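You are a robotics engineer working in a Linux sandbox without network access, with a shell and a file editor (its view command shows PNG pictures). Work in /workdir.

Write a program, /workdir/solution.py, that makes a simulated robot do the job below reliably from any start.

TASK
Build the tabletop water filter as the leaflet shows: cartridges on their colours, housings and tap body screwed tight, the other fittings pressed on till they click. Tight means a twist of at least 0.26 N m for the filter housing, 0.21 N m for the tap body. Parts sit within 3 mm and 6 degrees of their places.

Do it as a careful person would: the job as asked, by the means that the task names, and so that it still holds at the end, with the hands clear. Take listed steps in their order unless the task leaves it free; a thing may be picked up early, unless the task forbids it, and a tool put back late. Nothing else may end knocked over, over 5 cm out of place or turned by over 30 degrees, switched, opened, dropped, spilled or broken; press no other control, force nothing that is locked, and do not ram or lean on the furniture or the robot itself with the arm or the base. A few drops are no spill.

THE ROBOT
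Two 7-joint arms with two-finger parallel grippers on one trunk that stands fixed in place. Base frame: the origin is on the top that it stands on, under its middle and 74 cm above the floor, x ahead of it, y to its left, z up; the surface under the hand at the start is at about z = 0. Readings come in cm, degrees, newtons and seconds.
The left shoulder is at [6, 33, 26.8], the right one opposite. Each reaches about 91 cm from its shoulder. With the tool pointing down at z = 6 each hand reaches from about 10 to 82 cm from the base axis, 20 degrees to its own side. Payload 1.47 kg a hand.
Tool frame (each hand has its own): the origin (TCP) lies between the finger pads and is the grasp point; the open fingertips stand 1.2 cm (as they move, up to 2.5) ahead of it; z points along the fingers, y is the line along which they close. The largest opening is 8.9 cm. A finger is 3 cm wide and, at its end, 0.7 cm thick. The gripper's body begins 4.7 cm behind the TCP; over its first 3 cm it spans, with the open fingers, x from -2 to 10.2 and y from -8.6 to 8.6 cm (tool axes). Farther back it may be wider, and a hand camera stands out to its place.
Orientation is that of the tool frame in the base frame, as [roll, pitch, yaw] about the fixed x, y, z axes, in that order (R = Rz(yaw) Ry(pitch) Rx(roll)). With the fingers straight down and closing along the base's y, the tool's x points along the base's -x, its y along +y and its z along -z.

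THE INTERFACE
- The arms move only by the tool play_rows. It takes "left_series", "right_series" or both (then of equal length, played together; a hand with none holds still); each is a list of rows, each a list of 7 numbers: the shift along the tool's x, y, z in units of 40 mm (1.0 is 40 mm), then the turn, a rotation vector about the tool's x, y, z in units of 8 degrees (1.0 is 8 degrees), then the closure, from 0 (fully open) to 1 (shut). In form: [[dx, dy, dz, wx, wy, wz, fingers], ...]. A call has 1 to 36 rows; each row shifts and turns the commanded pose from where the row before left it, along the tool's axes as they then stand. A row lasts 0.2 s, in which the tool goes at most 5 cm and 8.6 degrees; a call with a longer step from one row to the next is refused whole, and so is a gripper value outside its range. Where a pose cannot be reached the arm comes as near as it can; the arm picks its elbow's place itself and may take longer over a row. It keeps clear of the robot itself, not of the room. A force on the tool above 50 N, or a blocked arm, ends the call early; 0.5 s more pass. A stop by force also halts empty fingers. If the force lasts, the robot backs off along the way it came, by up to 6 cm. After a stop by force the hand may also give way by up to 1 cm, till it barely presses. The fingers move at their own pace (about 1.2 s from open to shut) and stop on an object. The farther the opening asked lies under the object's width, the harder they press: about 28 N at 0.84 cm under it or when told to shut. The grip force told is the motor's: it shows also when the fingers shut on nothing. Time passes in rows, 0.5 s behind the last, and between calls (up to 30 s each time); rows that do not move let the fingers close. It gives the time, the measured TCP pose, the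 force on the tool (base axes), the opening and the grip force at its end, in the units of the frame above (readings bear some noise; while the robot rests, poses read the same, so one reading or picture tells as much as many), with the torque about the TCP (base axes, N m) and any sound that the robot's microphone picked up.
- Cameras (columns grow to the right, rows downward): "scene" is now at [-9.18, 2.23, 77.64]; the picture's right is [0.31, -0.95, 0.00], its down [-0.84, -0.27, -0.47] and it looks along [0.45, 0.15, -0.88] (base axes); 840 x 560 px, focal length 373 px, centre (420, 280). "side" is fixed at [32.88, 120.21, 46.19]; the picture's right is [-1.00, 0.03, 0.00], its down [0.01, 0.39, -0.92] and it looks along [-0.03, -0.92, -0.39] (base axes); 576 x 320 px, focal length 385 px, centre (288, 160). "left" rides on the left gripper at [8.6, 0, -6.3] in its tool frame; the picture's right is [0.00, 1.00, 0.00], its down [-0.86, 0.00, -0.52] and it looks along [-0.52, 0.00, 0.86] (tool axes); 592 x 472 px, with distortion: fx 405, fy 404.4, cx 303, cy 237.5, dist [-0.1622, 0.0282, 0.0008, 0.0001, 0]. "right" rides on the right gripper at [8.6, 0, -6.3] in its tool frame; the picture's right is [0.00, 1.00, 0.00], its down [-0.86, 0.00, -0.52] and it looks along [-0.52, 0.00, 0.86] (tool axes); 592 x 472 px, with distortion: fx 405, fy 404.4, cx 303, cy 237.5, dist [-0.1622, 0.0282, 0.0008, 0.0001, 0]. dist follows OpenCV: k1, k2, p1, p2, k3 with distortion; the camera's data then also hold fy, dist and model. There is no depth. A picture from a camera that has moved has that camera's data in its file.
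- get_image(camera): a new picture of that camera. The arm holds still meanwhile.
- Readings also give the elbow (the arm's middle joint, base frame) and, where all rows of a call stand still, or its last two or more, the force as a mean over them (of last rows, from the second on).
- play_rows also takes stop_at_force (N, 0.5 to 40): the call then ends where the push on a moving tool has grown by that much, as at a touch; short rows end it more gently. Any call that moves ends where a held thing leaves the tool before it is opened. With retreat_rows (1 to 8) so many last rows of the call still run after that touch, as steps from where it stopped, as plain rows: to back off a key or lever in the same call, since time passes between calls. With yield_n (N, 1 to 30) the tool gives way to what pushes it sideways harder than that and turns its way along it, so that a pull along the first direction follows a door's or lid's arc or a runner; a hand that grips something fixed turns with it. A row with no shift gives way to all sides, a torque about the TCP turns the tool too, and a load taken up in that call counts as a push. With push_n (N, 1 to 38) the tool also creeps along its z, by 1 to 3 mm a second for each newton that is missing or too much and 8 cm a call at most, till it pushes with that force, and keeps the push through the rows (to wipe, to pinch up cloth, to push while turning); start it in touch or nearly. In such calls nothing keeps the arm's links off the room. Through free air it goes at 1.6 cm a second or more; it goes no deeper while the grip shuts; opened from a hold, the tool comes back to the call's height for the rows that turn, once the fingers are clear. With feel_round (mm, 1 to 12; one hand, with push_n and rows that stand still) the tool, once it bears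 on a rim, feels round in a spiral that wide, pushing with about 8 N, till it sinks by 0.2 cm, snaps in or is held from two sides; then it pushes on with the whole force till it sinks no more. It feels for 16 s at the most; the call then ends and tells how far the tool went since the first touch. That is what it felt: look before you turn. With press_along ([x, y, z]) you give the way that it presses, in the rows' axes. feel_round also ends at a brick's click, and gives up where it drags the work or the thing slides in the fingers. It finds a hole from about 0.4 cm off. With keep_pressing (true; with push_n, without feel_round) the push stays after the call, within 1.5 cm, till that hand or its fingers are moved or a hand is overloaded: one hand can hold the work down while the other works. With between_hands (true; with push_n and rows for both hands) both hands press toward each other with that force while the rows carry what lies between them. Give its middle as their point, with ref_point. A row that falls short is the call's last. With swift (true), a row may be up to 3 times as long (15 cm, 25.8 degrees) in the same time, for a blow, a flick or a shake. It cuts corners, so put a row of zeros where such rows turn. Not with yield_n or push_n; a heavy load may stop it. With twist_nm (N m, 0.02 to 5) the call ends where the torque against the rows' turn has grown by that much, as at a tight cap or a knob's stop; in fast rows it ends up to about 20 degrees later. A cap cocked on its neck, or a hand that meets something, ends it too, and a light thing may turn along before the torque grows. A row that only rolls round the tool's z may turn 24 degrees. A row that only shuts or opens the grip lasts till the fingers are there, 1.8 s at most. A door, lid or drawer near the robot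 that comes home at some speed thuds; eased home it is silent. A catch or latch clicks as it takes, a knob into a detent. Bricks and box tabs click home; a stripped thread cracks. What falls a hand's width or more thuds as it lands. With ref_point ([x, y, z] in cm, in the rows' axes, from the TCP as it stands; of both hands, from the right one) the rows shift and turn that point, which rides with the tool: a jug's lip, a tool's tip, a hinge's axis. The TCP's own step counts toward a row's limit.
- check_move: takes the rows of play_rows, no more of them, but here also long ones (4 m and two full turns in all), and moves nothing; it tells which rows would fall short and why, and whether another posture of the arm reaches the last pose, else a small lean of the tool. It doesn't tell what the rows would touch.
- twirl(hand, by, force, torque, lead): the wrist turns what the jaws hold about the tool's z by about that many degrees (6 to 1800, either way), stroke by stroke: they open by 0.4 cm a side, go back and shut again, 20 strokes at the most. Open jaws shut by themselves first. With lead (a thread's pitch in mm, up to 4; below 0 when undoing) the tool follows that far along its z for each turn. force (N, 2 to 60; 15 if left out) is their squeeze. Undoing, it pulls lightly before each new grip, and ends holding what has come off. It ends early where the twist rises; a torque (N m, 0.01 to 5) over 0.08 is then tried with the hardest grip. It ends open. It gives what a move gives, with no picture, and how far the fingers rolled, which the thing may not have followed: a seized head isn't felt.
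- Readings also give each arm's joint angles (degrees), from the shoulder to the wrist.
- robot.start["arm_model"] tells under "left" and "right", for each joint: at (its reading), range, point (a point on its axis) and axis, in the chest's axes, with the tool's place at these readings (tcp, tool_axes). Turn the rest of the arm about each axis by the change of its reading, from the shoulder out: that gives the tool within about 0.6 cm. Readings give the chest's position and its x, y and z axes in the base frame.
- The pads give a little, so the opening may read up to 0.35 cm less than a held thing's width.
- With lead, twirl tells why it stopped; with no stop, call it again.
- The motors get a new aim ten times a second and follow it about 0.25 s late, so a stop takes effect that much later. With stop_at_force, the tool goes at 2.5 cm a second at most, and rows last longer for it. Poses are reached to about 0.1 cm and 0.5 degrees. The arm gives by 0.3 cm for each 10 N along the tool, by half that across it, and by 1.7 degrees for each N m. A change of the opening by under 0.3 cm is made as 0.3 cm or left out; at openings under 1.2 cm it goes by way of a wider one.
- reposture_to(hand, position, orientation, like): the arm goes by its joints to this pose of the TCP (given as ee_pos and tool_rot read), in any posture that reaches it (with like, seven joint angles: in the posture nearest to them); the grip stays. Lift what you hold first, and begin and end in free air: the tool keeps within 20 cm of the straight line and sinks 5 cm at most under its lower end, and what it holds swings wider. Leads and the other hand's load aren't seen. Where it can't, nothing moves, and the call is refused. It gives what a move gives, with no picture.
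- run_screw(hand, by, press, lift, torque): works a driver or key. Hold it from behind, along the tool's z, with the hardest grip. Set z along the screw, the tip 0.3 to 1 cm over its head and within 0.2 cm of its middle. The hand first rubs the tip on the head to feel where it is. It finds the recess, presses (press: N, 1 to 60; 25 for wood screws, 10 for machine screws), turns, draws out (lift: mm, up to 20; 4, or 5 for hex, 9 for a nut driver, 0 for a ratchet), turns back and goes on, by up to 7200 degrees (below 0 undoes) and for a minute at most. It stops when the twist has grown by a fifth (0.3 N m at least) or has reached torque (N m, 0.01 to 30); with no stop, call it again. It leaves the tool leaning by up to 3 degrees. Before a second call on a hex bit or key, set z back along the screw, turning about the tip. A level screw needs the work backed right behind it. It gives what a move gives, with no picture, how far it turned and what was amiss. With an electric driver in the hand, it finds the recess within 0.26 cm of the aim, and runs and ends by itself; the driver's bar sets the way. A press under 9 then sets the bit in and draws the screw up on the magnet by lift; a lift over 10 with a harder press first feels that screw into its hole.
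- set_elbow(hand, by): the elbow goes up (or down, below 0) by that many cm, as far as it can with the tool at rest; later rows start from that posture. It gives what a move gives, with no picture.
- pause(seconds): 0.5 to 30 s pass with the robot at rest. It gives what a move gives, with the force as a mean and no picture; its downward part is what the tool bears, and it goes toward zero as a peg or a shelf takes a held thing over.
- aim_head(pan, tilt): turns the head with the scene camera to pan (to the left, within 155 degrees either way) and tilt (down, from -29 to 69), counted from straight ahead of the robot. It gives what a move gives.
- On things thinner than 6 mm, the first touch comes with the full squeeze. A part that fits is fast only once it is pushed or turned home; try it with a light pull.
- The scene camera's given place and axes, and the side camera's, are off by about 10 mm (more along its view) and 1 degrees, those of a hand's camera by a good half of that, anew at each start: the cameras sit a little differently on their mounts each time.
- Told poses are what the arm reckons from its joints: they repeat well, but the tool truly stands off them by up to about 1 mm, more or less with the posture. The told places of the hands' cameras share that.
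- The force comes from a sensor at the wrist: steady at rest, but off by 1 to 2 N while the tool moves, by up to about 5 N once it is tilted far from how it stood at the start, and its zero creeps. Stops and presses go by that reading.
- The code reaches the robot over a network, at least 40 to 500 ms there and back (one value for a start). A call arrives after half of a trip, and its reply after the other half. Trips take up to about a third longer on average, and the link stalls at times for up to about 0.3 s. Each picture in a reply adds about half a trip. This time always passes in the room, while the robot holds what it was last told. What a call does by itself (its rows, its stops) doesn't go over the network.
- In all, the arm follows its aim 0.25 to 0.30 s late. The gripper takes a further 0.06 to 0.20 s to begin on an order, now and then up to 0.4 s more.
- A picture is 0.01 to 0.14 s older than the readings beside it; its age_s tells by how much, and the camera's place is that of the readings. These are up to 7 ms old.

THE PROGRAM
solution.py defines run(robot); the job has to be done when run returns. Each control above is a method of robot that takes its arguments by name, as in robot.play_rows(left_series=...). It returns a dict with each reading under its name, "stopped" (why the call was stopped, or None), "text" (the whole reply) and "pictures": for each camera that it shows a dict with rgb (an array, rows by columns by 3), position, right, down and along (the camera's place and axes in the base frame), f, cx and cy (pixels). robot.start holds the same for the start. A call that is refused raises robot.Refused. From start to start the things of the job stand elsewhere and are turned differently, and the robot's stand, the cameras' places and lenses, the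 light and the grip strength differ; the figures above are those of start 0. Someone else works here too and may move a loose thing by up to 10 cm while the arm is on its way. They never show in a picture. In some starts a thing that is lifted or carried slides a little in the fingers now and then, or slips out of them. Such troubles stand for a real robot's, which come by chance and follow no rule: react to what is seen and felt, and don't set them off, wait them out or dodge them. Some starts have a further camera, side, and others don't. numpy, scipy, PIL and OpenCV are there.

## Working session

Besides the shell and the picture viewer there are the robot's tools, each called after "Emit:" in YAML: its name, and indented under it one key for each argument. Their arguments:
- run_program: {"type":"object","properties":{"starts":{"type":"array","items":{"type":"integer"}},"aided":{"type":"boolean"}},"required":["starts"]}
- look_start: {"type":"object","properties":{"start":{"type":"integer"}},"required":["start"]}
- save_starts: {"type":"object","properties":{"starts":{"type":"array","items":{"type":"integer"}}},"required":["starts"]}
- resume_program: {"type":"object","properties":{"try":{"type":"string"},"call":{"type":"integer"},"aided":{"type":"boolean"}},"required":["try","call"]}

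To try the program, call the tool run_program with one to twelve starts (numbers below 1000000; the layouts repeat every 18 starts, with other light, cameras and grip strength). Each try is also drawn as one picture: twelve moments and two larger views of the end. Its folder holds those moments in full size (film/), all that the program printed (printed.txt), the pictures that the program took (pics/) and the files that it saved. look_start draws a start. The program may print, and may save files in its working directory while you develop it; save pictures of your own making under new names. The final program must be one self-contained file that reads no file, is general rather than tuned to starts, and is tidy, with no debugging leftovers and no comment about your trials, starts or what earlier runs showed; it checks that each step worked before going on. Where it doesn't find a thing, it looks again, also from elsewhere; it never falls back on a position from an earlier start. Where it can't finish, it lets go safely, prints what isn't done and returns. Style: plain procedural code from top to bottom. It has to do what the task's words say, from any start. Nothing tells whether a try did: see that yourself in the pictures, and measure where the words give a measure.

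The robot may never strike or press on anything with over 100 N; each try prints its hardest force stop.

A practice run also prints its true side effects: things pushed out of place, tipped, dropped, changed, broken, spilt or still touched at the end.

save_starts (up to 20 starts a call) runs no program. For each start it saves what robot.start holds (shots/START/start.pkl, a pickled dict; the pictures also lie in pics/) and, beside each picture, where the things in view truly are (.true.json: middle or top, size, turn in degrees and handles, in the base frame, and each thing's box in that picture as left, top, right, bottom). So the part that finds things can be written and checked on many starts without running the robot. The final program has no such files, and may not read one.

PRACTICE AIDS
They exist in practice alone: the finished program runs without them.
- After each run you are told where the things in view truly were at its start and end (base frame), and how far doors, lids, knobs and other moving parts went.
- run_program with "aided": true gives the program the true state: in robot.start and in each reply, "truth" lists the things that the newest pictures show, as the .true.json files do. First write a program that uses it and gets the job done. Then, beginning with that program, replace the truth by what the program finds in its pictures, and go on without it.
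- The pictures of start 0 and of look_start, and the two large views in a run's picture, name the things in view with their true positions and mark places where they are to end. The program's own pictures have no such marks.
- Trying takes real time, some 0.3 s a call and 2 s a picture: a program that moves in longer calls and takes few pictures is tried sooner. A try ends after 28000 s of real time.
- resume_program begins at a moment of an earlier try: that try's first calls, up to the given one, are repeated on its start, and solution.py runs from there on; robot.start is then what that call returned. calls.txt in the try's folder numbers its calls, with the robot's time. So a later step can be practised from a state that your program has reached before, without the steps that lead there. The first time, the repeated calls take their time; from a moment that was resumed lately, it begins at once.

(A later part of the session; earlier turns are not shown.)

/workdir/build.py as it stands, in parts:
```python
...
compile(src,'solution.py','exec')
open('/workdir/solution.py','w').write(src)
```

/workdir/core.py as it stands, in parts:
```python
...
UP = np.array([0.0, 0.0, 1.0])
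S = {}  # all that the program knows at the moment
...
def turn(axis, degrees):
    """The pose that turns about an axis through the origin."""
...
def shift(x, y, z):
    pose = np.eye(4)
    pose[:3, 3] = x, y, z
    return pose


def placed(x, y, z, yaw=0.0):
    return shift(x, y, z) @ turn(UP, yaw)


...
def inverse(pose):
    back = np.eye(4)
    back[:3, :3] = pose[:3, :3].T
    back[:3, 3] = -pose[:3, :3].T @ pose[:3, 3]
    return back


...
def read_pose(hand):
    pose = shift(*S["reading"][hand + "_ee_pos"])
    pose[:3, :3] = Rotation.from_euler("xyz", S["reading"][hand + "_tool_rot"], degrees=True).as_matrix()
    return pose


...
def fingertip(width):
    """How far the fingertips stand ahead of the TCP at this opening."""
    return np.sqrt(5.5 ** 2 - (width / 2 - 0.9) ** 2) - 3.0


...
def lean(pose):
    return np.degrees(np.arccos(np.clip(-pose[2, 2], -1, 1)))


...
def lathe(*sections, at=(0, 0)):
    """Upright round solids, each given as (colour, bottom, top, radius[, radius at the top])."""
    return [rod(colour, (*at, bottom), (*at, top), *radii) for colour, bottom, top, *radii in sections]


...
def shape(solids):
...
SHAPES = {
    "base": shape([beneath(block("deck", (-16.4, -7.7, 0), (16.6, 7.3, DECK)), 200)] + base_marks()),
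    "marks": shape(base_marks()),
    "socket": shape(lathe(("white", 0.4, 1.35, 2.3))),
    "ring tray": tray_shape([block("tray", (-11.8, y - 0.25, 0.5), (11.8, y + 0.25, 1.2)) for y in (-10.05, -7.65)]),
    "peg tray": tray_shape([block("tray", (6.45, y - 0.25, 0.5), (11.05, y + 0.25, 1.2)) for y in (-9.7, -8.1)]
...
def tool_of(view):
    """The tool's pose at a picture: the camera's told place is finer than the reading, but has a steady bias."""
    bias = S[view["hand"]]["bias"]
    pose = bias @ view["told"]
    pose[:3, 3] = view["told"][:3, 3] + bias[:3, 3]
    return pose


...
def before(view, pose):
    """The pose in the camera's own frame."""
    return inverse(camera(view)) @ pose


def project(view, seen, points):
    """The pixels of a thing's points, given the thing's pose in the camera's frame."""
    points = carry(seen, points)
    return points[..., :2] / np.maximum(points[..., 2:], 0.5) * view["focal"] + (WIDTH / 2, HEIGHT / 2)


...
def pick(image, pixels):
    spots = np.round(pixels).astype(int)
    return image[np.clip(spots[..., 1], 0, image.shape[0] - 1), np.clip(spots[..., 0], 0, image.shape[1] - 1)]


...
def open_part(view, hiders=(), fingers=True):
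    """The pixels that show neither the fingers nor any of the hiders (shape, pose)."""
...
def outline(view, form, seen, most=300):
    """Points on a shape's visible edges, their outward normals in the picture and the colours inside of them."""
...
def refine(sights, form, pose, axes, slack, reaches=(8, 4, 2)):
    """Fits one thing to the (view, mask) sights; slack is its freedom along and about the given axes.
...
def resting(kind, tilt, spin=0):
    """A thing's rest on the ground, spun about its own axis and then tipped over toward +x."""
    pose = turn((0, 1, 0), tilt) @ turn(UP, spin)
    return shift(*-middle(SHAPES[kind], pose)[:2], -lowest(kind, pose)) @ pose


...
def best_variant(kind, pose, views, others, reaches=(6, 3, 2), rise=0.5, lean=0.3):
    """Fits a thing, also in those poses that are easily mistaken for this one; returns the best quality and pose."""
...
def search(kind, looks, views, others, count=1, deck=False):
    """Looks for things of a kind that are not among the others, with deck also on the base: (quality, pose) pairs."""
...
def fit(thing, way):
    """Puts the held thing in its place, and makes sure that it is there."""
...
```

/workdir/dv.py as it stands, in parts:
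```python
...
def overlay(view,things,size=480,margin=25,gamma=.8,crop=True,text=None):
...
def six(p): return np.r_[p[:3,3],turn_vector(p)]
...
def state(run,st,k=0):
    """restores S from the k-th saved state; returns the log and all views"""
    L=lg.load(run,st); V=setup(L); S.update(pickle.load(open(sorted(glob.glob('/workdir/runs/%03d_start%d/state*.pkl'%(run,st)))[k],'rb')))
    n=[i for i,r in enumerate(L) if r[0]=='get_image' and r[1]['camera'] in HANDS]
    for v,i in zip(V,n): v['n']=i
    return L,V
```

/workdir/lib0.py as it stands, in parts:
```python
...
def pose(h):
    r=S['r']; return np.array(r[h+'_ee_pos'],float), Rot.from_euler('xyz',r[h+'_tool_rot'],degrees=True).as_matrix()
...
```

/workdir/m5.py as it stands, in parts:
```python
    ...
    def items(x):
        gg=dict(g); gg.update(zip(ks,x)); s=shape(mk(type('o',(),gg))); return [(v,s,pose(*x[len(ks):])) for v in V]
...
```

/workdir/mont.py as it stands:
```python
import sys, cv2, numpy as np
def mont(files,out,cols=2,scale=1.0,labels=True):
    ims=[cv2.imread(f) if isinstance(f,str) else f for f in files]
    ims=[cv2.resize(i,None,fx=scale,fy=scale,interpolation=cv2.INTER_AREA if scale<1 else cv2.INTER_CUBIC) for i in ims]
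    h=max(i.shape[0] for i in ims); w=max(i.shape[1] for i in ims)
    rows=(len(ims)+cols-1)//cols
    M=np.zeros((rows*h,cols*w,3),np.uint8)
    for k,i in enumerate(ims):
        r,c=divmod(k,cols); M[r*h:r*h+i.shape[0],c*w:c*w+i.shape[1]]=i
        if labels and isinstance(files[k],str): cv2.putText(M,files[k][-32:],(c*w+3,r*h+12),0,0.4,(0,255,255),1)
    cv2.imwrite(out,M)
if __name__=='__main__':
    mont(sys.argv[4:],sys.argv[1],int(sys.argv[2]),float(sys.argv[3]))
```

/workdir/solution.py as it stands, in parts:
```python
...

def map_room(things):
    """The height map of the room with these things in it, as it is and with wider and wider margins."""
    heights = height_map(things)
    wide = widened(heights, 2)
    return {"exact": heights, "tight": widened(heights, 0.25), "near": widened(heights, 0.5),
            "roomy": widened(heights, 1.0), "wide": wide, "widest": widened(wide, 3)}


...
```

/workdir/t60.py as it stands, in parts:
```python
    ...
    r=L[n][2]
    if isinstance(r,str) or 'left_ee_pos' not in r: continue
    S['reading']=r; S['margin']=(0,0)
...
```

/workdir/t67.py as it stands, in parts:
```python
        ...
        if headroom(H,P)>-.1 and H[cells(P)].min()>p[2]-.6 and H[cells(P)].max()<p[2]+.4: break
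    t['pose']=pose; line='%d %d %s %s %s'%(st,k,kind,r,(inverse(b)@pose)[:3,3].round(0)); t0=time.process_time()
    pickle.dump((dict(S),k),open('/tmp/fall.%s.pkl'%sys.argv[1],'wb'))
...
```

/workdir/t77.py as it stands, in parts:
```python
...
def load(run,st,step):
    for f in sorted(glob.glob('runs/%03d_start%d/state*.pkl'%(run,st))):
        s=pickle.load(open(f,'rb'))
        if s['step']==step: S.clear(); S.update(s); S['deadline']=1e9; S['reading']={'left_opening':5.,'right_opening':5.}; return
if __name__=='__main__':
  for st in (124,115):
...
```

```bash
cd /workdir; cat > t84.py <<'E'
from dv import *
ims=[]
for st,ns in ((211,(303,310,312,317)),(198,(336,342,344,349))):
    L,V=state(22,st,3)
    for n in ns:
        v=[v for v in V if v['n']==n][0]
        ims.append(overlay(v,[],size=480,crop=False,text='%d %d'%(st,n)))
mont(ims,'v/a.jpg',4,1)
E
python3 t84.py; python3 - <<'E'
import glob,re
for d in sorted(glob.glob('/workdir/runs/0[12][0-9]_start*')):
    r=int(d.split('/')[-1][:3])
    if r<17: continue
    try: N=[l.strip() for l in open(d+'/notes.txt') if re.match(r'\d+ \d+ ',l)]
    except: continue
    for i,l in enumerate(N):
        if re.match(r'\d+ \d+ set ',l):
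            j=max(k for k in range(i) if ' PLAN ' in N[k])
            held=[x for x in N[j:i] if ' held ' in x]
            nxt=[x for x in N[i:] if ' see ' in x][:1]
            q=re.search(r' (\d\.\d\d|0) \[',nxt[0]).group(1) if nxt else '?'
            sl=[float(re.findall(r'-?[\d.]+',h.split('|')[1])[5]) for h in held]
            qs=[(float(re.search(r'([\d.]+) \[',h).group(1)),float(re.findall(r'-?[\d.]+',h.split('|')[1])[0])) for h in held]
            slid=[s for s,(a,b) in zip(sl,qs) if b>1.15*a+.02]
            if slid or (q!='?' and float(q)<.3): print(d[-14:],N[j][:70],'| slid',slid,'| set',l.split()[-1],'| next',q)
E
```

```text
ns/017_start28 728 1543 PLAN red elbow left False 38.8 35.0 1.80 0.80 [19.8 -1.49 0.9 | slid [0.23] | set -0.07 | next 0.37
ns/017_start51 170 318 PLAN green cartridge right False 28.9 70.0 3.80 0.80 [29.1 14. | slid [-4.44] | set 0.32 | next 0.68
ns/017_start51 358 728 PLAN drip well right False 30.0 30.0 5.60 0.80 [4.61 -47.9 0] | slid [-10.2] | set 0.97 | next 0.45
ns/017_start51 358 728 PLAN drip well right False 30.0 30.0 5.60 0.80 [4.61 -47.9 0] | slid [-10.2] | set 1.00 | next 0.45
ns/017_start51 841 1614 PLAN spout right True 0.41 0.02 1.20 0.80 [25.2 -8.90 9.57] | slid [0.14, -5.2] | set -0.74 | next 0.08
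ns/017_start60 345 710 PLAN mineral cartridge right False 30.0 60.0 3.20 0.80 [41.7 - | slid [3.35, 2.71] | set -0.18 | next 0.74
ns/017_start85 391 895 PLAN tap body left False 26.2 70.0 2.80 0.80 [39.7 -3.16 2.39] | slid [-4.05] | set 0.10 | next 0.50
ns/018_start85 169 442 PLAN spout left False 2.82 3.16 1.60 0.80 [28.6 -17.3 0.98] | slid [7.58] | set -0.10 | next 0.49
s/019_start108 275 596 PLAN mineral cartridge right False 30.0 60.0 3.20 0.80 [11.1 3 | slid [2.9] | set -0.02 | next 0.71
s/019_start108 485 1006 PLAN orange elbow right False 45.3 45.0 2.80 0.80 [23.4 -1.54 | slid [0.39] | set 0.13 | next 0.70
s/019_start113 318 669 PLAN mineral cartridge right False 30.0 60.0 3.20 0.80 [25.1 - | slid [10.6] | set 0.20 | next 0.16
s/019_start113 376 784 PLAN mineral cartridge left False 4.64 20.0 3.20 0.80 [26.3 -1 | slid [1.31] | set -0.11 | next 0.68
s/019_start113 391 822 PLAN mineral cartridge left False 30.0 60.0 3.20 0.80 [41.0 7. | slid [7.34] | set 0.44 | next 0.51
s/019_start113 608 1240 PLAN orange elbow right False 36.0 36.0 3.40 0.80 [9.03 -46.6 | slid [1.33] | set 0 | next 0.59
s/019_start113 698 1445 PLAN red elbow right False 29.5 30.5 2.80 0.80 [17.5 18.1 0.9 | slid [-5.97] | set -0.36 | next 0.60
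s/019_start120 153 293 PLAN housing left False 0 0 5.60 0.80 [44.0 54.2 0.50] | slid [1.23] | set 0.20 | next 0.61
s/022_start198 334 762 PLAN mineral cartridge right False 30.0 60.0 3.20 0.80 [11.1 3 | slid [22.3] | set -0.24 | next 0.08
s/022_start198 354 804 PLAN mineral cartridge right False 22.3 70.0 3.20 0.80 [22.6 1 | slid [16.3] | set 0.27 | next 0.05
s/022_start203 490 1046 PLAN orange elbow right False 30.6 60.0 2.80 0.80 [42.1 7.15  | slid [9.67] | set -0.22 | next 0.71
s/022_start204 477 1033 PLAN flow knob left True 30.0 29.9 2.80 0.80 [2.05 -13.9 0.01 | slid [-12.3, 1.43] | set -0.78 | next 0.61
s/022_start211 299 662 PLAN mineral cartridge left False 20.0 70.0 3.20 0.80 [23.8 5. | slid [21.0] | set 0.39 | next 0.02
s/022_start211 321 708 PLAN mineral cartridge right False 20.0 70.0 3.20 0.80 [19.8 4 | slid [15.8] | set 0.33 | next 0.10
s/022_start211 460 976 PLAN flow knob right True 30.0 30.0 2.80 0.80 [5.11 13.5 0.01] | slid [-13.2, 15.6] | set -0.08 | next 0.75
s/022_start214 535 1044 PLAN orange elbow right True 15.0 15.0 1.80 0.80 [36.3 -31.2  | slid [19.5] | set -0.24 | next 0.11
```

View /workdir/v/a.jpg

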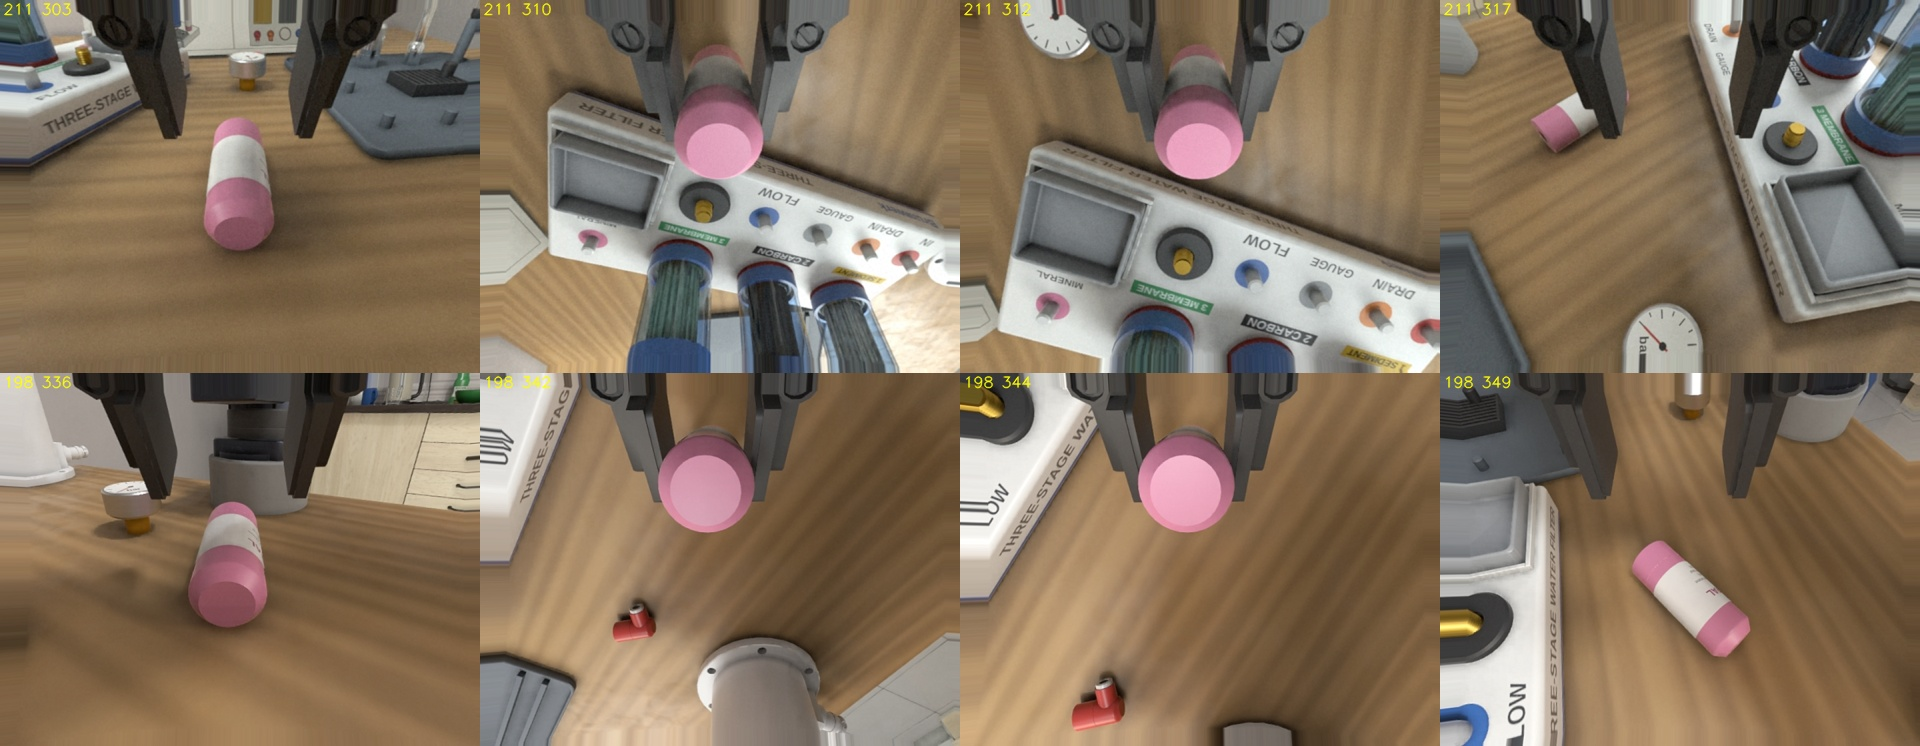

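```bash
cd /workdir; cat > t85.py <<'E'
from dv import *
import sys
kind='mineral cartridge'; form=SHAPES[kind]
ims=[]
def held_at(L,V,nsee,ngrip,guess):
    v=[v for v in V if v['n']==nsee][0]
    best=max((best_variant(kind,placed(*guess,0,yaw)@resting(kind,90),[v],[],(20,10,5,3),.3,.3) for yaw in range(0,360,15)),key=lambda f:f[0])
    S['reading']=L[ngrip][2]
    return best[0],inverse(read_pose(v['hand']))@best[1]
for st,ns,g in ((211,(303,305,310),(19.7,6.36)),(211,(329,331,336),(19.4,8.85)),(198,(336,338,342),(15.2,5.3)),(198,(364,366,369),(21,17.5))):
    L,V=state(22,st,3)
    q,held=held_at(L,V,ns[0],ns[1],g)
    v=[v for v in V if v['n']==ns[2]][0]; T=tool_of(v); pose=T@held
    pads=T@shift(0,0,fingertip(3.2)-1); sights=[(v,open_part(v))]
    b,qq,sp=refine(sights,form,pose,pads,[0.12,0.05,0.05,0.4,0.6,2],(12,7,4,2,2))
    print(st,q,lean(T),'axis',pose[:3,2],qq,six(inverse(pose)@b))
    fits=[refine(sights,form,shift(*d*far)@pads@turn((0,1,0),a)@inverse(pads)@pose,pads,[0.3,0.05,0.3,0.7,4,3],(12,5,4,2,2)) for d in (-UP,pads[:3,2]) for far in (0,.5,1,1.5) for a in (0,-8,8,-16,16)]
    fits.sort(key=lambda f:-f[1])
    for f in fits[:3]: print('   ',round(f[1],2),six(inverse(pads)@f[0]@inverse(pose)@pads),f[2])
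    ims+=[overlay(v,[(form,pose)],400,40),overlay(v,[(form,fits[0][0])],400,40)]
mont(ims,'v/a.jpg',4,1)
E
python3 t85.py
```

```text
211 0.702596000205795 70.14930732763395 axis [-0.01  0.    1.  ] 0.3905512090187826 [ 0.01  0.01 -0.02 -0.14 -0.    0.06]
    0.54 [ 0.45 -0.01  0.6   0.09 21.83 -0.56] [0.02 0.04 0.14 0.69 2.71 1.13]
    0.54 [ 0.42 -0.01  0.5   0.12 19.77 -0.55] [0.02 0.04 0.13 0.68 2.5  1.14]
    0.39 [-0.02 -0.02  0.03  0.05 -0.04 -0.18] [0.02 0.01 0.02 0.68 0.21 0.34]
211 0.7537610964116482 69.94903288269353 axis [ 0. -0.  1.] 0.4384972118741653 [ 0.03 -0.02  0.01  0.08  0.   -0.04]
    0.62 [ 0.51  0.    0.4  -0.02 17.91  0.53] [0.03 0.04 0.14 0.68 2.72 1.2 ]
    0.59 [ 0.36  0.01  0.59 -0.02 17.28  0.46] [0.02 0.04 0.04 0.69 0.61 1.17]
    0.52 [ 0.31 -0.    0.58  0.   16.04  0.71] [0.03 0.03 0.03 0.67 0.34 0.68]
198 0.6748528747177209 59.859866788159515 axis [-0.01 -0.01  1.  ] 0.470159685453821 [ 0.01  0.01  0.    0.08  0.27 -0.05]
    0.7 [-0.12  0.01  0.56 -0.02  5.53  0.13] [0.03 0.04 0.14 0.68 2.78 1.14]
    0.69 [ 0.28  0.02  1.12 -0.1  21.   -0.37] [0.05 0.04 0.07 0.68 2.87 1.2 ]
    0.68 [-0.13  0.01  0.43 -0.01  3.21  0.11] [0.02 0.04 0.03 0.68 0.47 1.09]
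198 0.7383263795571907 70.13829998538179 axis [-0.   -0.01  1.  ] 0.3538747801370813 [ 0.03  0.04 -0.02  0.05 -0.05  0.02]
    0.46 [ 0.18 -0.01  0.56  0.13 15.82 -0.93] [0.02 0.04 0.13 0.69 2.21 1.04]
    0.46 [ 0.19 -0.01  0.67  0.11 17.78 -0.95] [0.03 0.04 0.13 0.69 2.17 1.04]
    0.37 [-0.1  -0.02  0.15  0.05 -1.08  0.04] [0.03 0.01 0.03 0.68 0.31 0.33]
```

View /workdir/v/a.jpg

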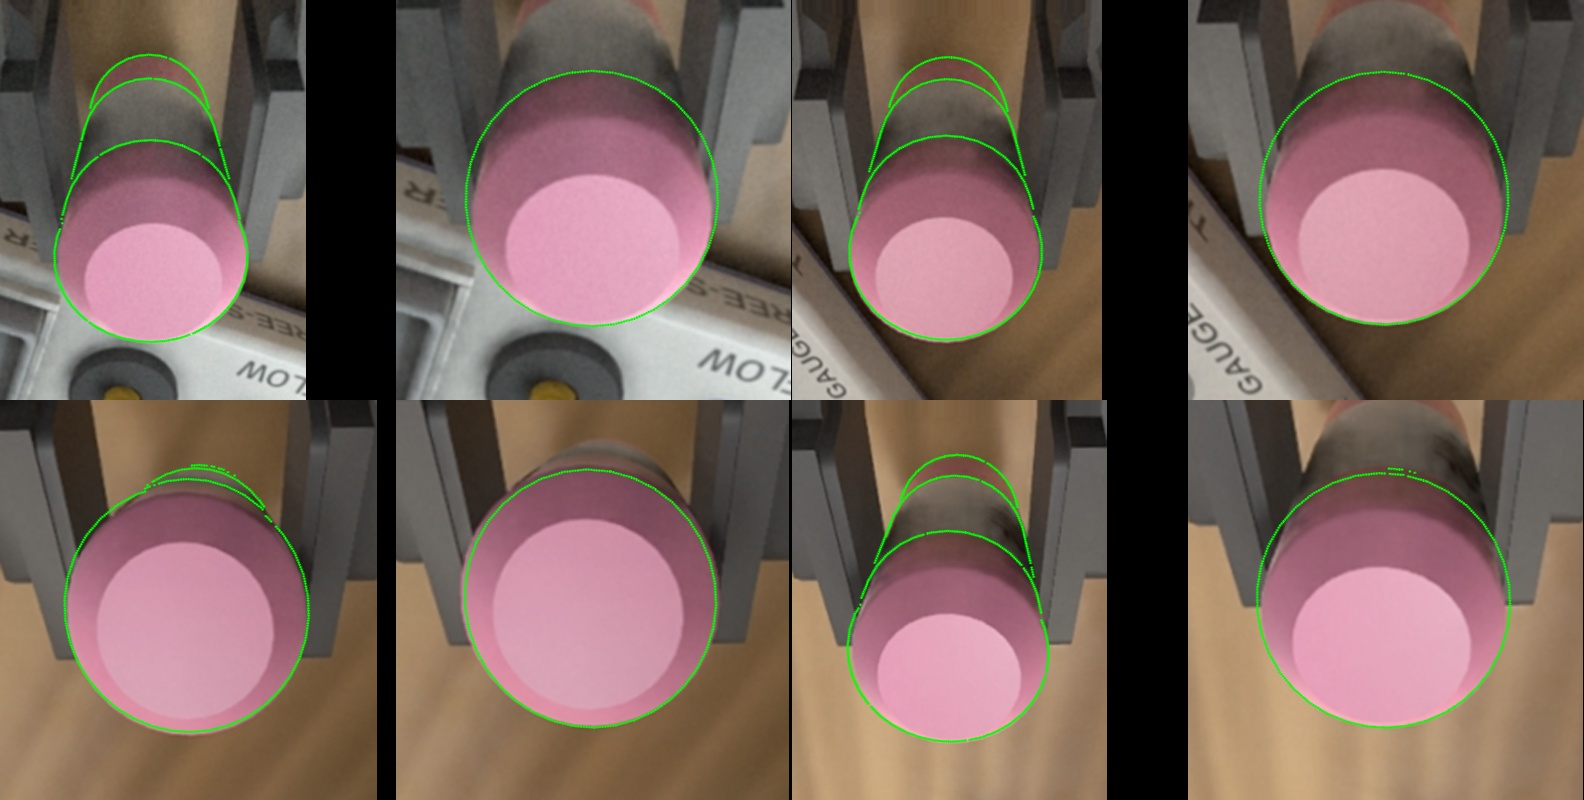

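```bash
cd /workdir; nproc; free -g | head -2; cat dev.py | head -70; cat x/a.py | head -40; grep -n "def find_in_hand" -A24 src/80_handle.py | cut -c1-170
```

```text
2
               total        used        free      shared  buff/cache   available
Mem:               3           0           3           0           0           3

# ---- development recorder
import pickle as _pk, time as _tm, os as _os, traceback as _tb
_ST=int(_os.getcwd().split('start')[-1].split('_')[0]) if 'start' in _os.getcwd() else -1
class _Rec:
    def __init__(s, robot):
        s._r=robot; s.start=robot.start; s.Refused=robot.Refused; s.n=0; s.f=open('log.pkl','wb'); _pk.dump(('start',{},robot.start,0),s.f); s.t=_tm.process_time(); s.truth=None
    def __getattr__(s, name):
        def f(**kw):
            cpu=_tm.process_time()-s.t
            if S['reading']['t']>S.get('cap',1e9): S['cap']=1e9; raise TimeoutError('cap')
            try: r=getattr(s._r,name)(**kw)
            except s.Refused as e:
                _pk.dump((name,kw,str(e),cpu),s.f); s.f.flush(); s.n+=1; s.t=_tm.process_time(); raise
            r['wall']=_tm.time(); _pk.dump((name,kw,r,cpu),s.f); s.f.flush(); s.n+=1; s.t=_tm.process_time()
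            if name=='get_image': s.truth=r.get('truth')
            return r
        return f
def _fmt(a):
    if isinstance(a,np.ndarray) and a.shape==(4,4): a=np.r_[a[:3,3],turn_vector(a)]
    if isinstance(a,(np.ndarray,list,tuple)): return '['+' '.join(_fmt(x) for x in a)+']'
    if isinstance(a,(float,np.floating)): return ('%.2f'%a).replace('-0.00','0').replace('0.00','0') if abs(a)<10 else '%.1f'%a
    return str(a)
def note(*a,view=None,pose=None):
    n=getattr(S['robot'],'n',0)
    open('notes.txt','a').write('%d %.0f '%(n,S['reading']['t'])+' '.join(_fmt(x) for x in a)+'\n')
    if view is not None:
        q=project(view,before(view,pose),outline(view,SHAPES[a[1]],before(view,pose),400)[0]); im=view['image'][...,::-1].copy()
        for p in q: cv2.circle(im,tuple(np.round(p*8).astype(int)),3,(0,255,0),-1,cv2.LINE_AA,3)
        _os.makedirs('o',exist_ok=True); cv2.imwrite('o/%04d_%s.jpg'%(n,a[0]),cv2.rotate(im,cv2.ROTATE_180),[1,88])
def save_state():
    _pk.dump({k:v for k,v in S.items() if k not in('robot','views','room','reading')},open('state%04d.pkl'%S['robot'].n,'wb'))
def said():
    t=S['reading']['text']; return ' / '.join(l for l in t.split('\n') if not l.startswith(('left_','right_','chest','head','t:')))[:400]
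def true_rel(name,goal):
    T=[t for t in S['robot'].truth or [] if t['name']==name]
    if not T: return None
    t=min(T,key=lambda t:np.linalg.norm(np.array(t['centre'][:2])-goal[:2,3])); return np.r_[np.array(t['centre'][:2])-goal[:2,3],t['foot_top_z'][0]-TOP,t['tilt'],t['yaw']]
_TN={'housing':'filter housing','ring':'sealing ring','gauge':'pressure gauge'}
def _start(robot):
    robot=_Rec(robot); S.clear(); S.update(robot=robot,reading=robot.start,views=[],fine={},heard='',searches=0,busy=None,things=[],bumps=0)
    return robot
def _steps(which):
    for k in which:
        kind,loc=STEPS[k]; S['step']=k; S['cap']=min(S['reading']['t']+520,LIMIT); save_state()
        try: mount(kind,loc)
        except Exception as e:
            note('ERROR',kind,repr(e),_tb.format_exc()[-400:] if not isinstance(e,Trouble) else '',said()); print('ERR',kind,repr(e)[:60])
            if any(S[h]['load'] is not None for h in HANDS) or S['bumps'] or S['reading']['t']>LIMIT: return
    S['cap']=1e9; withdraw()
def run(robot):
    t0=_tm.time(); robot=_start(robot); learn_arms(robot.start)
    survey(); note('things',[t['kind'][:5] for t in S['things']])
    for kind in DRAG.get(_ST,[]):
        t=loose(kind)[0]; c=middle(SHAPES[kind],t['pose']); S['searches']=0
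        try: drag(t)
        except Lost:
            S['things']=others_than(t); seek(kind,c)
            note('result',kind,t['pose'][2,2],[(middle(SHAPES[kind],u['pose'])-c,u['pose'][2,2]) for u in loose(kind)])
        except Trouble as e: note('ERROR',kind,e)
    _steps(WHICH.get(_ST,range(len(STEPS))))
    print(round(S['reading']['t']),round(_tm.time()-t0),round(_tm.process_time()))
LIMIT=2300
WHICH={}
DRAG={}
DROP={}
_bring=bring
def bring(thing,way,height):
    k=S['step']
    if k in DROP.get(_ST,[]) and way['final']:
        DROP[_ST].remove(k); hand=way['hand']; rng=np.random.default_rng(_ST*100+k)
        with suppress(Trouble): travel(hand,shift(*rng.normal(size=2)*1.2,0)@raised(aim_of(thing['kind'],way),height+rng.uniform(1,8)))
        set_grip(hand,opening(hand)+.6); note('DROPPED',thing['kind'],tool(hand)[:3,3])
        raise Lost('test drop')
    return _bring(thing,way,height)
82:def find_in_hand(view, kind, way):
83-    """Finds how the thing sits in the fingers; returns whether it has slid."""
84-    hand, form, sights = way["hand"], SHAPES[kind], [(view, open_part(view))]
85-    pads, pose = tool(hand) @ shift(0, 0, fingertip(way["width"]) - 1), tool(hand) @ S[hand]["held"]
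86-    firm, loose = [0.12, 0.05, 0.05, 0.4, 0.6, 2], [0.3, 0.05, 0.3, 0.7, 4, 3]
87-    if kind == "ring":
88-        firm, loose = [0.25, 0.25, 0.08, 3, 3, 3], [0.3, 0.25, 0.3, 4, 4, 3]
89-    best, quality, _ = refine(sights, form, pose, pads, firm, (12, 7, 4, 2, 2))
90-    downs = [-UP, pads[:3, 2]][:1 + (lean(pads) > 20)]
91-    slid = [refine(sights, form, shift(*down * far) @ pads @ turn((0, 1, 0), angle) @ inverse(pads) @ pose, pads, loose, (12, 5))
92-            for down in downs for far in (0, 0.5, 1, 1.5) for angle in (0, -8, 8, -16, 16)]
93-    other, other_quality, _ = refine(sights, form, max(slid, key=lambda fit: fit[1])[0], pads, loose, (4, 2, 2))
94-    note("held", kind, quality, inverse(pads) @ best @ inverse(pose) @ pads, "|", other_quality, inverse(pads) @ other @ inverse(pose) @ pads, view=view, pose=other if
95-    lifted = (other @ inverse(pose) @ pads - pads)[2, 3] > 0.3  # things slide down, hardly ever up
96-    if other_quality > (2 if lifted and kind != "ring" else 1.15) * quality + 0.02:
97-        best = other
98-    hold(hand, kind, inverse(tool(hand)) @ best)
99-    change = inverse(pose) @ best
100-    return np.linalg.norm(change[:3, 3]) > 0.5 or np.linalg.norm(turn_vector(change)) > 5
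101-
102-
103-def find_base(view, way):
104-    """Fits the base anew, and moves the way's goal and all that is mounted with it; returns whether it has shifted."""
105-    base, form, axes = S["base"]["pose"], SHAPES["base"], shift(*way["goal"][:3, 3])
106-    sights = [(view, open_part(view, hiders(view, "base", base, S["things"])))]
```

```bash
cd /workdir; mkdir -p w/held; cat > t86.py <<'E'
# replays logged runs and saves the arguments of every in-hand look
import sys,glob,pickle,time,numpy as np,cv2,lg,copy
cv2.setNumThreads(1)
class Off(BaseException): pass
class Replay:
    class Refused(Exception): pass
    def __init__(s,L,n): s.L,s.n,s.truth=L,n,None
    def __getattr__(s,name):
        def f(**kw):
            s.n+=1
            if s.n>=len(s.L): raise Off('end')
            nm,k,r,_=s.L[s.n]
            if nm!=name or set(k)!=set(kw): raise Off('%d %s %s'%(s.n,nm,name))
            for key in k:
                if key.endswith('series') and (len(k[key])!=len(kw[key]) or np.abs(np.array(k[key])-kw[key]).max()>.05): raise Off('%d rows'%s.n)
            if isinstance(r,str): raise s.Refused(r)
            return r
        return f
run=int(sys.argv[1])
for st in map(int,sys.argv[2:]):
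    t0=time.time(); d='/workdir/runs/%03d_start%d'%(run,st); L=lg.load(run,st); G={'__name__':'m'}; exec(open(d+'/solution.py').read(),G); G['note']=lambda *a,**k:None; G['print']=lambda *a:None
    S=G['S']; out=[]; fih=G['find_in_hand']
    def spy(view,kind,way):
        h=way['hand']; out.append(dict(run=run,st=st,n=S['robot'].n,view={k:v for k,v in view.items() if k!='shares'},kind=kind,way=dict(way),arm=copy.deepcopy(S[h]),tool=G['tool'](h)))
        r=fih(view,kind,way); out[-1]['after']=S[h]['held']; return r
    G['find_in_hand']=spy; bad=[]
    for f in sorted(glob.glob(d+'/state*.pkl')):
        n=int(f[-8:-4]); S.clear(); S.update(pickle.load(open(f,'rb')))
        S.update(robot=Replay(L,n),views=[],reading=[r for _,_,r,_ in L[:n+1] if not isinstance(r,str) and 'left_ee_pos' in r][-1])
        S['room']=G['map_room'](S['things'])
        try: G['mount'](*G['STEPS'][S['step']])
        except Off as e: bad.append((S['step'],str(e)))
        except Exception as e: bad.append((S['step'],repr(e)[:40]))
    pickle.dump(out,open('w/held/%d_%d.pkl'%(run,st),'wb')); print(run,st,len(out),bad,round(time.time()-t0),flush=True)
E
export OMP_NUM_THREADS=1 OPENBLAS_NUM_THREADS=1; (timeout 560 python3 t86.py 22 211 204 205 203 206 207 > w/r1.txt 2>&1 &) ; timeout 560 python3 t86.py 22 198 214 208 209 213 215; sleep 5; cat w/r1.txt
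```

```text
22 198 33 [] 68
22 214 40 [] 71
22 208 32 [] 96
22 209 30 [] 45
22 213 31 [] 44
22 215 32 [] 45
22 211 36 [] 57
22 204 34 [] 70
22 205 33 [] 63
22 203 34 [] 49
22 206 32 [] 45
22 207 34 [] 61
```

```bash
cd /workdir; ls -d runs/01[6789]* | sed 's/runs\///' | tr '\n' ' '; export OMP_NUM_THREADS=1 OPENBLAS_NUM_THREADS=1; A=$(ls -d runs/019_* | sed 's/.*start//'); B=$(ls -d runs/017_* | sed 's/.*start//'); (timeout 570 python3 t86.py 19 $A > w/r1.txt 2>&1 &) ; timeout 570 python3 t86.py 17 $B 2>&1 | cut -c1-200; sleep 3; cut -c1-200 w/r1.txt
```

```text
016_start29 016_start33 016_start35 016_start67 017_start28 017_start51 017_start60 017_start85 018_start26 018_start3 018_start51 018_start85 019_start108 019_start109 019_start110 019_start111 019_start112 019_start113 019_start115 019_start117 019_start120 019_start122 019_start124 019_start26 17 28 25 [(5, '132 rows'), (12, '355 rows'), (14, '481 rows'), (15, "Trouble('no orange elbow was found')"), (16, '666 rows'), (17, '789 rows')] 77
17 51 26 [(1, '76 rows'), (9, '334 rows'), (12, '449 rows'), (15, '626 rows'), (16, "Trouble('no hand finds a way to move the"), (18, '798 rows')] 72
17 60 24 [(0, '53 rows'), (7, '208 rows'), (11, '363 rows'), (14, '524 rows'), (18, '681 rows')] 39
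17 85 25 [(4, '120 rows'), (10, '314 rows'), (13, '385 rows'), (17, '620 rows'), (18, '677 rows')] 40
19 108 31 [] 51
19 109 28 [] 36
19 110 29 [] 38
19 111 31 [] 48
19 112 30 [] 40
```

```bash
cd /workdir; cat > t87.py <<'E'
# all hypotheses of every in-hand look, with outline lengths
from dv import *
import sys,glob
cv2.setNumThreads(1)
kinds=sys.argv[2].split(',') if len(sys.argv)>2 else None
if sys.argv[1]=='face':
    SHAPES['mineral cartridge']=shape(lathe(("hole", -0.01, 0, 0.52), ("pink", 0, 2.4, 1.6), ("white", 2.4, 6.4, 1.61),("pink", 6.4, 7.8, 1.6), ("pink", 7.8, 8.4, 1.6, 1.07),("face",8.4,8.41,1.07)))
out=[]
for f in sorted(glob.glob('w/held/*.pkl')):
    for e in pickle.load(open(f,'rb')):
        kind,way,view=e['kind'],e['way'],e['view']; h=way['hand']
        if kinds and kind.split()[0] not in kinds: continue
        S[h]=e['arm']; form=SHAPES[kind]; T=e['tool']; mask=open_part(view); sights=[(view,mask)]
        pads,pose=T@shift(0,0,fingertip(way['width'])-1),T@S[h]['held']
        firm, loose = [0.12, 0.05, 0.05, 0.4, 0.6, 2], [0.3, 0.05, 0.3, 0.7, 4, 3]
        if kind == "ring": firm, loose = [0.25, 0.25, 0.08, 3, 3, 3], [0.3, 0.25, 0.3, 4, 4, 3]
        def length(p):
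            q=outline(view,form,before(view,p),5000)[0]; return int(pick(mask,project(view,before(view,p),q)).sum())
        def row(fit): return (fit[1],length(fit[0]),six(inverse(pads)@fit[0]@inverse(pose)@pads),(fit[0]@inverse(pose)@pads-pads)[2,3],fit[0])
        b=refine(sights,form,pose,pads,firm,(12,7,4,2,2))
        downs=[-UP,pads[:3,2]][:1+(lean(pads)>20)]
        slid=[refine(sights,form,shift(*d*far)@pads@turn((0,1,0),a)@inverse(pads)@pose,pads,loose,(12,5)) for d in downs for far in (0,.5,1,1.5) for a in (0,-8,8,-16,16)]
        o=refine(sights,form,max(slid,key=lambda f:f[1])[0],pads,loose,(4,2,2))
        r0=row(b); rs=[row(s) for s in slid]
        k=max(range(len(rs)),key=lambda k:(rs[k][0]-.15)*rs[k][1])
        o2=refine(sights,form,slid[k][0],pads,loose,(4,2,2))
        out.append(dict(run=e['run'],st=e['st'],n=e['n'],kind=kind,lean=lean(T),final=way['final'],firm=r0,other=row(o),other2=row(o2),slid=rs))
pickle.dump(out,open('w/hyp_%s.pkl'%sys.argv[1],'wb')); print(len(out))
E
sleep 120; cut -c1-200 w/r1.txt | tail -8; export OMP_NUM_THREADS=1 OPENBLAS_NUM_THREADS=1; time (timeout 440 python3 t87.py face mineral)
```

```text
19 108 31 [] 51
19 109 28 [] 36
19 110 29 [] 38
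19 111 31 [] 48
19 112 30 [] 40
19 113 32 [(11, '344 rows'), (14, '579 reposture_to play_rows'), (16, '683 rows')] 50
19 115 28 [(4, '133 rows'), (9, "Trouble('no fingertip gets at the tap wa"), (13, '459 rows'), (15, '654 rows'), (17, '838 rows')] 60
54
real	0m9.615s
user	0m8.836s
sys	0m0.512s
```

```bash
cd /workdir; export OMP_NUM_THREADS=1 OPENBLAS_NUM_THREADS=1; time (timeout 560 python3 t87.py old); cat > t88.py <<'E'
import pickle,numpy as np
np.set_printoptions(precision=1,suppress=True,linewidth=200)
A=pickle.load(open('w/hyp_old.pkl','rb')); B={(e['run'],e['st'],e['n']):e for e in pickle.load(open('w/hyp_face.pkl','rb'))}
def f(r): return '%.2f L%4d (%5.2f %5.2f %5.1f)'%(r[0],r[1],r[2][0],r[2][2],r[2][4])
for e in A:
    k=(e['run'],e['st'],e['n'])
    if k in B and e['lean']>25: b=B[k]; print(k,'%2.0f'%e['lean'],f(e['firm']),'|',f(e['other']),'|| face',f(b['firm']),'|',f(b['other']),'|',f(b['other2']))
E
python3 t88.py
```

```text
710
(17, 28, 318) 35 0.41 L 120 (-0.05  0.05  -0.5) | 0.46 L 120 (-0.15  0.17  -0.1) || face 0.42 L 120 (-0.05  0.05  -0.5) | 0.46 L 120 (-0.15  0.17  -0.1) | 0.46 L 120 (-0.15  0.17  -0.1)
(17, 51, 409) 60 0.58 L 561 ( 0.13  0.08  -0.9) | 0.59 L 558 ( 0.13  0.08  -1.2) || face 0.59 L 560 ( 0.13  0.08  -0.9) | 0.59 L 558 ( 0.13  0.08  -1.2) | 0.59 L 558 ( 0.13  0.08  -1.2)
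(17, 60, 353) 60 0.29 L 300 ( 0.00 -0.04  -0.5) | 0.36 L 261 (-0.12  0.38   3.3) || face 0.36 L 470 ( 0.08 -0.13   0.1) | 0.40 L 464 ( 0.15 -0.20   0.1) | 0.40 L 464 ( 0.15 -0.20   0.1)
(17, 60, 355) 57 0.36 L 263 ( 0.00  0.00   0.0) | 0.44 L 178 ( 0.07  0.02   2.7) || face 0.28 L 435 (-0.00 -0.01   0.3) | 0.36 L 376 ( 0.07  0.02   2.6) | 0.34 L 418 ( 0.11 -0.13   0.9)
(17, 85, 342) 45 0.50 L 386 (-0.05 -0.03   0.1) | 0.51 L 386 (-0.04 -0.03   0.0) || face 0.51 L 389 (-0.05 -0.03   0.0) | 0.51 L 388 (-0.04 -0.04  -0.0) | 0.51 L 388 (-0.04 -0.04  -0.0)
(19, 108, 283) 60 0.41 L 285 (-0.06  0.01   0.0) | 0.55 L 212 (-0.11  0.25   2.9) || face 0.40 L 482 (-0.05  0.01  -0.0) | 0.43 L 417 (-0.12  0.26   2.5) | 0.40 L 485 (-0.06  0.01  -0.0)
(19, 109, 278) 45 0.46 L 406 ( 0.00  0.05  -0.3) | 0.46 L 406 ( 0.00  0.06  -0.4) || face 0.45 L 407 ( 0.00  0.05  -0.3) | 0.47 L 405 ( 0.00  0.06  -0.4) | 0.47 L 405 ( 0.00  0.06  -0.4)
(19, 110, 285) 45 0.37 L 415 ( 0.02  0.08  -0.7) | 0.37 L 417 ( 0.03  0.07  -1.4) || face 0.37 L 414 ( 0.02  0.08  -0.7) | 0.38 L 417 ( 0.04  0.07  -1.4) | 0.38 L 417 ( 0.04  0.07  -1.4)
(19, 111, 283) 45 0.58 L 463 ( 0.12  0.09  -0.4) | 0.57 L 462 ( 0.11  0.10  -0.5) || face 0.57 L 463 ( 0.12  0.09  -0.4) | 0.58 L 462 ( 0.11  0.10  -0.5) | 0.58 L 462 ( 0.11  0.10  -0.5)
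(19, 112, 292) 70 0.42 L 580 ( 0.03  0.04  -0.6) | 0.43 L 580 ( 0.03  0.04  -1.0) || face 0.42 L 579 ( 0.03  0.04  -0.6) | 0.42 L 577 ( 0.03  0.04  -1.0) | 0.42 L 577 ( 0.03  0.04  -1.0)
(19, 113, 326) 60 0.34 L 362 ( 0.01  0.05   0.2) | 0.48 L 234 ( 0.35  0.61  10.6) || face 0.29 L 573 ( 0.01  0.05   0.1) | 0.29 L 519 ( 0.01  0.42   3.3) | 0.29 L 519 ( 0.01  0.42   3.3)
(19, 113, 328) 50 0.37 L 232 (-0.01  0.01  -0.0) | 0.37 L 235 ( 0.01  0.04   0.5) || face 0.21 L 428 (-0.01  0.00  -0.0) | 0.21 L 428 (-0.00  0.02   0.1) | 0.21 L 428 (-0.00  0.02   0.1)
(19, 115, 379) 45 0.61 L 372 (-0.01  0.02  -0.2) | 0.61 L 373 (-0.01  0.02  -0.3) || face 0.61 L 373 (-0.01  0.02  -0.2) | 0.62 L 374 (-0.01  0.02  -0.3) | 0.62 L 374 (-0.01  0.02  -0.3)
(22, 198, 342) 60 0.46 L 251 ( 0.00  0.02  -0.1) | 0.69 L 170 ( 0.32  1.14  22.3) || face 0.48 L 436 ( 0.03  0.00  -0.0) | 0.52 L 366 (-0.03  0.20   2.1) | 0.52 L 366 (-0.03  0.20   2.1)
(22, 198, 344) 38 0.70 L 171 ( 0.02 -0.02   0.1) | 0.71 L 181 ( 0.08  0.02   2.3) || face 0.37 L 347 ( 0.02 -0.02   0.1) | 0.53 L 350 (-0.07 -0.72 -17.4) | 0.53 L 350 (-0.07 -0.72 -17.4)
(22, 198, 369) 70 0.35 L 367 (-0.02  0.03   0.2) | 0.46 L 201 ( 0.16  0.57  16.3) || face 0.40 L 561 (-0.00  0.01   0.3) | 0.40 L 561 (-0.00  0.01   0.3) | 0.40 L 561 (-0.00  0.01   0.3)
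(22, 198, 385) 54 0.53 L 206 ( 0.01  0.01   0.1) | 0.57 L 202 ( 0.15  0.36   9.4) || face 0.29 L 404 ( 0.01  0.01   0.0) | 0.36 L 393 ( 0.19  0.44  11.3) | 0.36 L 393 ( 0.19  0.44  11.3)
(22, 203, 302) 60 0.40 L 339 ( 0.02 -0.02   0.1) | 0.39 L 342 ( 0.03 -0.03   0.1) || face 0.33 L 536 ( 0.04 -0.04   0.1) | 0.34 L 539 ( 0.06 -0.05   0.1) | 0.34 L 539 ( 0.06 -0.05   0.1)
(22, 204, 336) 45 0.51 L 394 (-0.06 -0.01   0.0) | 0.51 L 389 (-0.03 -0.05  -0.8) || face 0.51 L 396 (-0.06 -0.01   0.0) | 0.51 L 396 (-0.06 -0.01   0.0) | 0.51 L 396 (-0.06 -0.01   0.0)
(22, 205, 288) 45 0.39 L 415 (-0.04  0.08  -0.5) | 0.39 L 413 (-0.05  0.10  -0.7) || face 0.40 L 415 (-0.04  0.09  -0.5) | 0.39 L 413 (-0.05  0.10  -0.7) | 0.39 L 413 (-0.05  0.10  -0.7)
(22, 206, 279) 45 0.59 L 485 (-0.04 -0.05  -0.2) | 0.60 L 483 ( 0.00 -0.09  -0.7) || face 0.59 L 484 (-0.04 -0.05  -0.2) | 0.60 L 484 ( 0.00 -0.09  -0.7) | 0.60 L 484 ( 0.00 -0.09  -0.7)
(22, 207, 359) 70 0.51 L 366 ( 0.02 -0.00   0.9) | 0.52 L 367 ( 0.03 -0.01   1.0) || face 0.47 L 509 ( 0.04 -0.02   1.0) | 0.48 L 507 ( 0.06 -0.03   1.1) | 0.47 L 510 ( 0.05 -0.03   1.1)
(22, 208, 324) 60 0.52 L 541 ( 0.10  0.04  -0.7) | 0.52 L 541 ( 0.11  0.04  -0.9) || face 0.52 L 541 ( 0.10  0.04  -0.7) | 0.53 L 542 ( 0.11  0.04  -0.9) | 0.53 L 542 ( 0.11  0.04  -0.9)
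(22, 209, 286) 60 0.52 L 493 ( 0.03  0.03  -0.0) | 0.52 L 494 ( 0.03  0.03  -0.0) || face 0.52 L 496 ( 0.03  0.03  -0.0) | 0.52 L 494 ( 0.03  0.03  -0.1) | 0.52 L 494 ( 0.03  0.03  -0.1)
(22, 211, 310) 70 0.39 L 339 (-0.03 -0.01  -0.1) | 0.54 L 180 ( 0.42  0.53  21.0) || face 0.43 L 515 (-0.01 -0.03  -0.0) | 0.43 L 517 ( 0.00 -0.04  -0.0) | 0.43 L 517 ( 0.00 -0.04  -0.0)
(22, 211, 312) 49 0.74 L 180 (-0.00  0.00   0.0) | 0.74 L 181 ( 0.01  0.07   1.3) || face 0.43 L 340 (-0.00  0.00   0.0) | 0.47 L 339 ( 0.06  0.25   4.7) | 0.47 L 339 ( 0.06  0.26   4.9)
(22, 211, 336) 70 0.44 L 322 ( 0.00  0.00   0.1) | 0.56 L 182 ( 0.33  0.44  15.8) || face 0.46 L 497 ( 0.03 -0.02   0.2) | 0.46 L 494 ( 0.04 -0.03   0.3) | 0.46 L 494 ( 0.04 -0.03   0.3)
(22, 211, 338) 54 0.56 L 181 ( 0.01 -0.02   0.2) | 0.62 L 165 ( 0.15 -0.04   3.1) || face 0.32 L 341 ( 0.01 -0.01   0.1) | 0.38 L 316 ( 0.29  0.33  10.6) | 0.38 L 316 ( 0.29  0.33  10.6)
(22, 213, 305) 60 0.58 L 524 (-0.07 -0.00  -0.2) | 0.58 L 525 (-0.07  0.00  -0.3) || face 0.57 L 525 (-0.07 -0.00  -0.2) | 0.57 L 527 (-0.07  0.00  -0.3) | 0.57 L 527 (-0.07  0.00  -0.3)
(22, 214, 332) 60 0.36 L 294 ( 0.11 -0.08   0.2) | 0.38 L 187 ( 0.06  0.37   6.3) || face 0.34 L 458 ( 0.12 -0.10   0.3) | 0.37 L 456 ( 0.18 -0.15   0.3) | 0.37 L 456 ( 0.18 -0.15   0.3)
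(22, 215, 317) 70 0.51 L 586 ( 0.01  0.03  -0.1) | 0.51 L 586 ( 0.01  0.04   0.0) || face 0.51 L 583 ( 0.01  0.03  -0.1) | 0.51 L 583 ( 0.01  0.04  -0.0) | 0.51 L 583 ( 0.01  0.04  -0.0)
real	1m32.799s
user	1m31.386s
sys	0m0.285s
```

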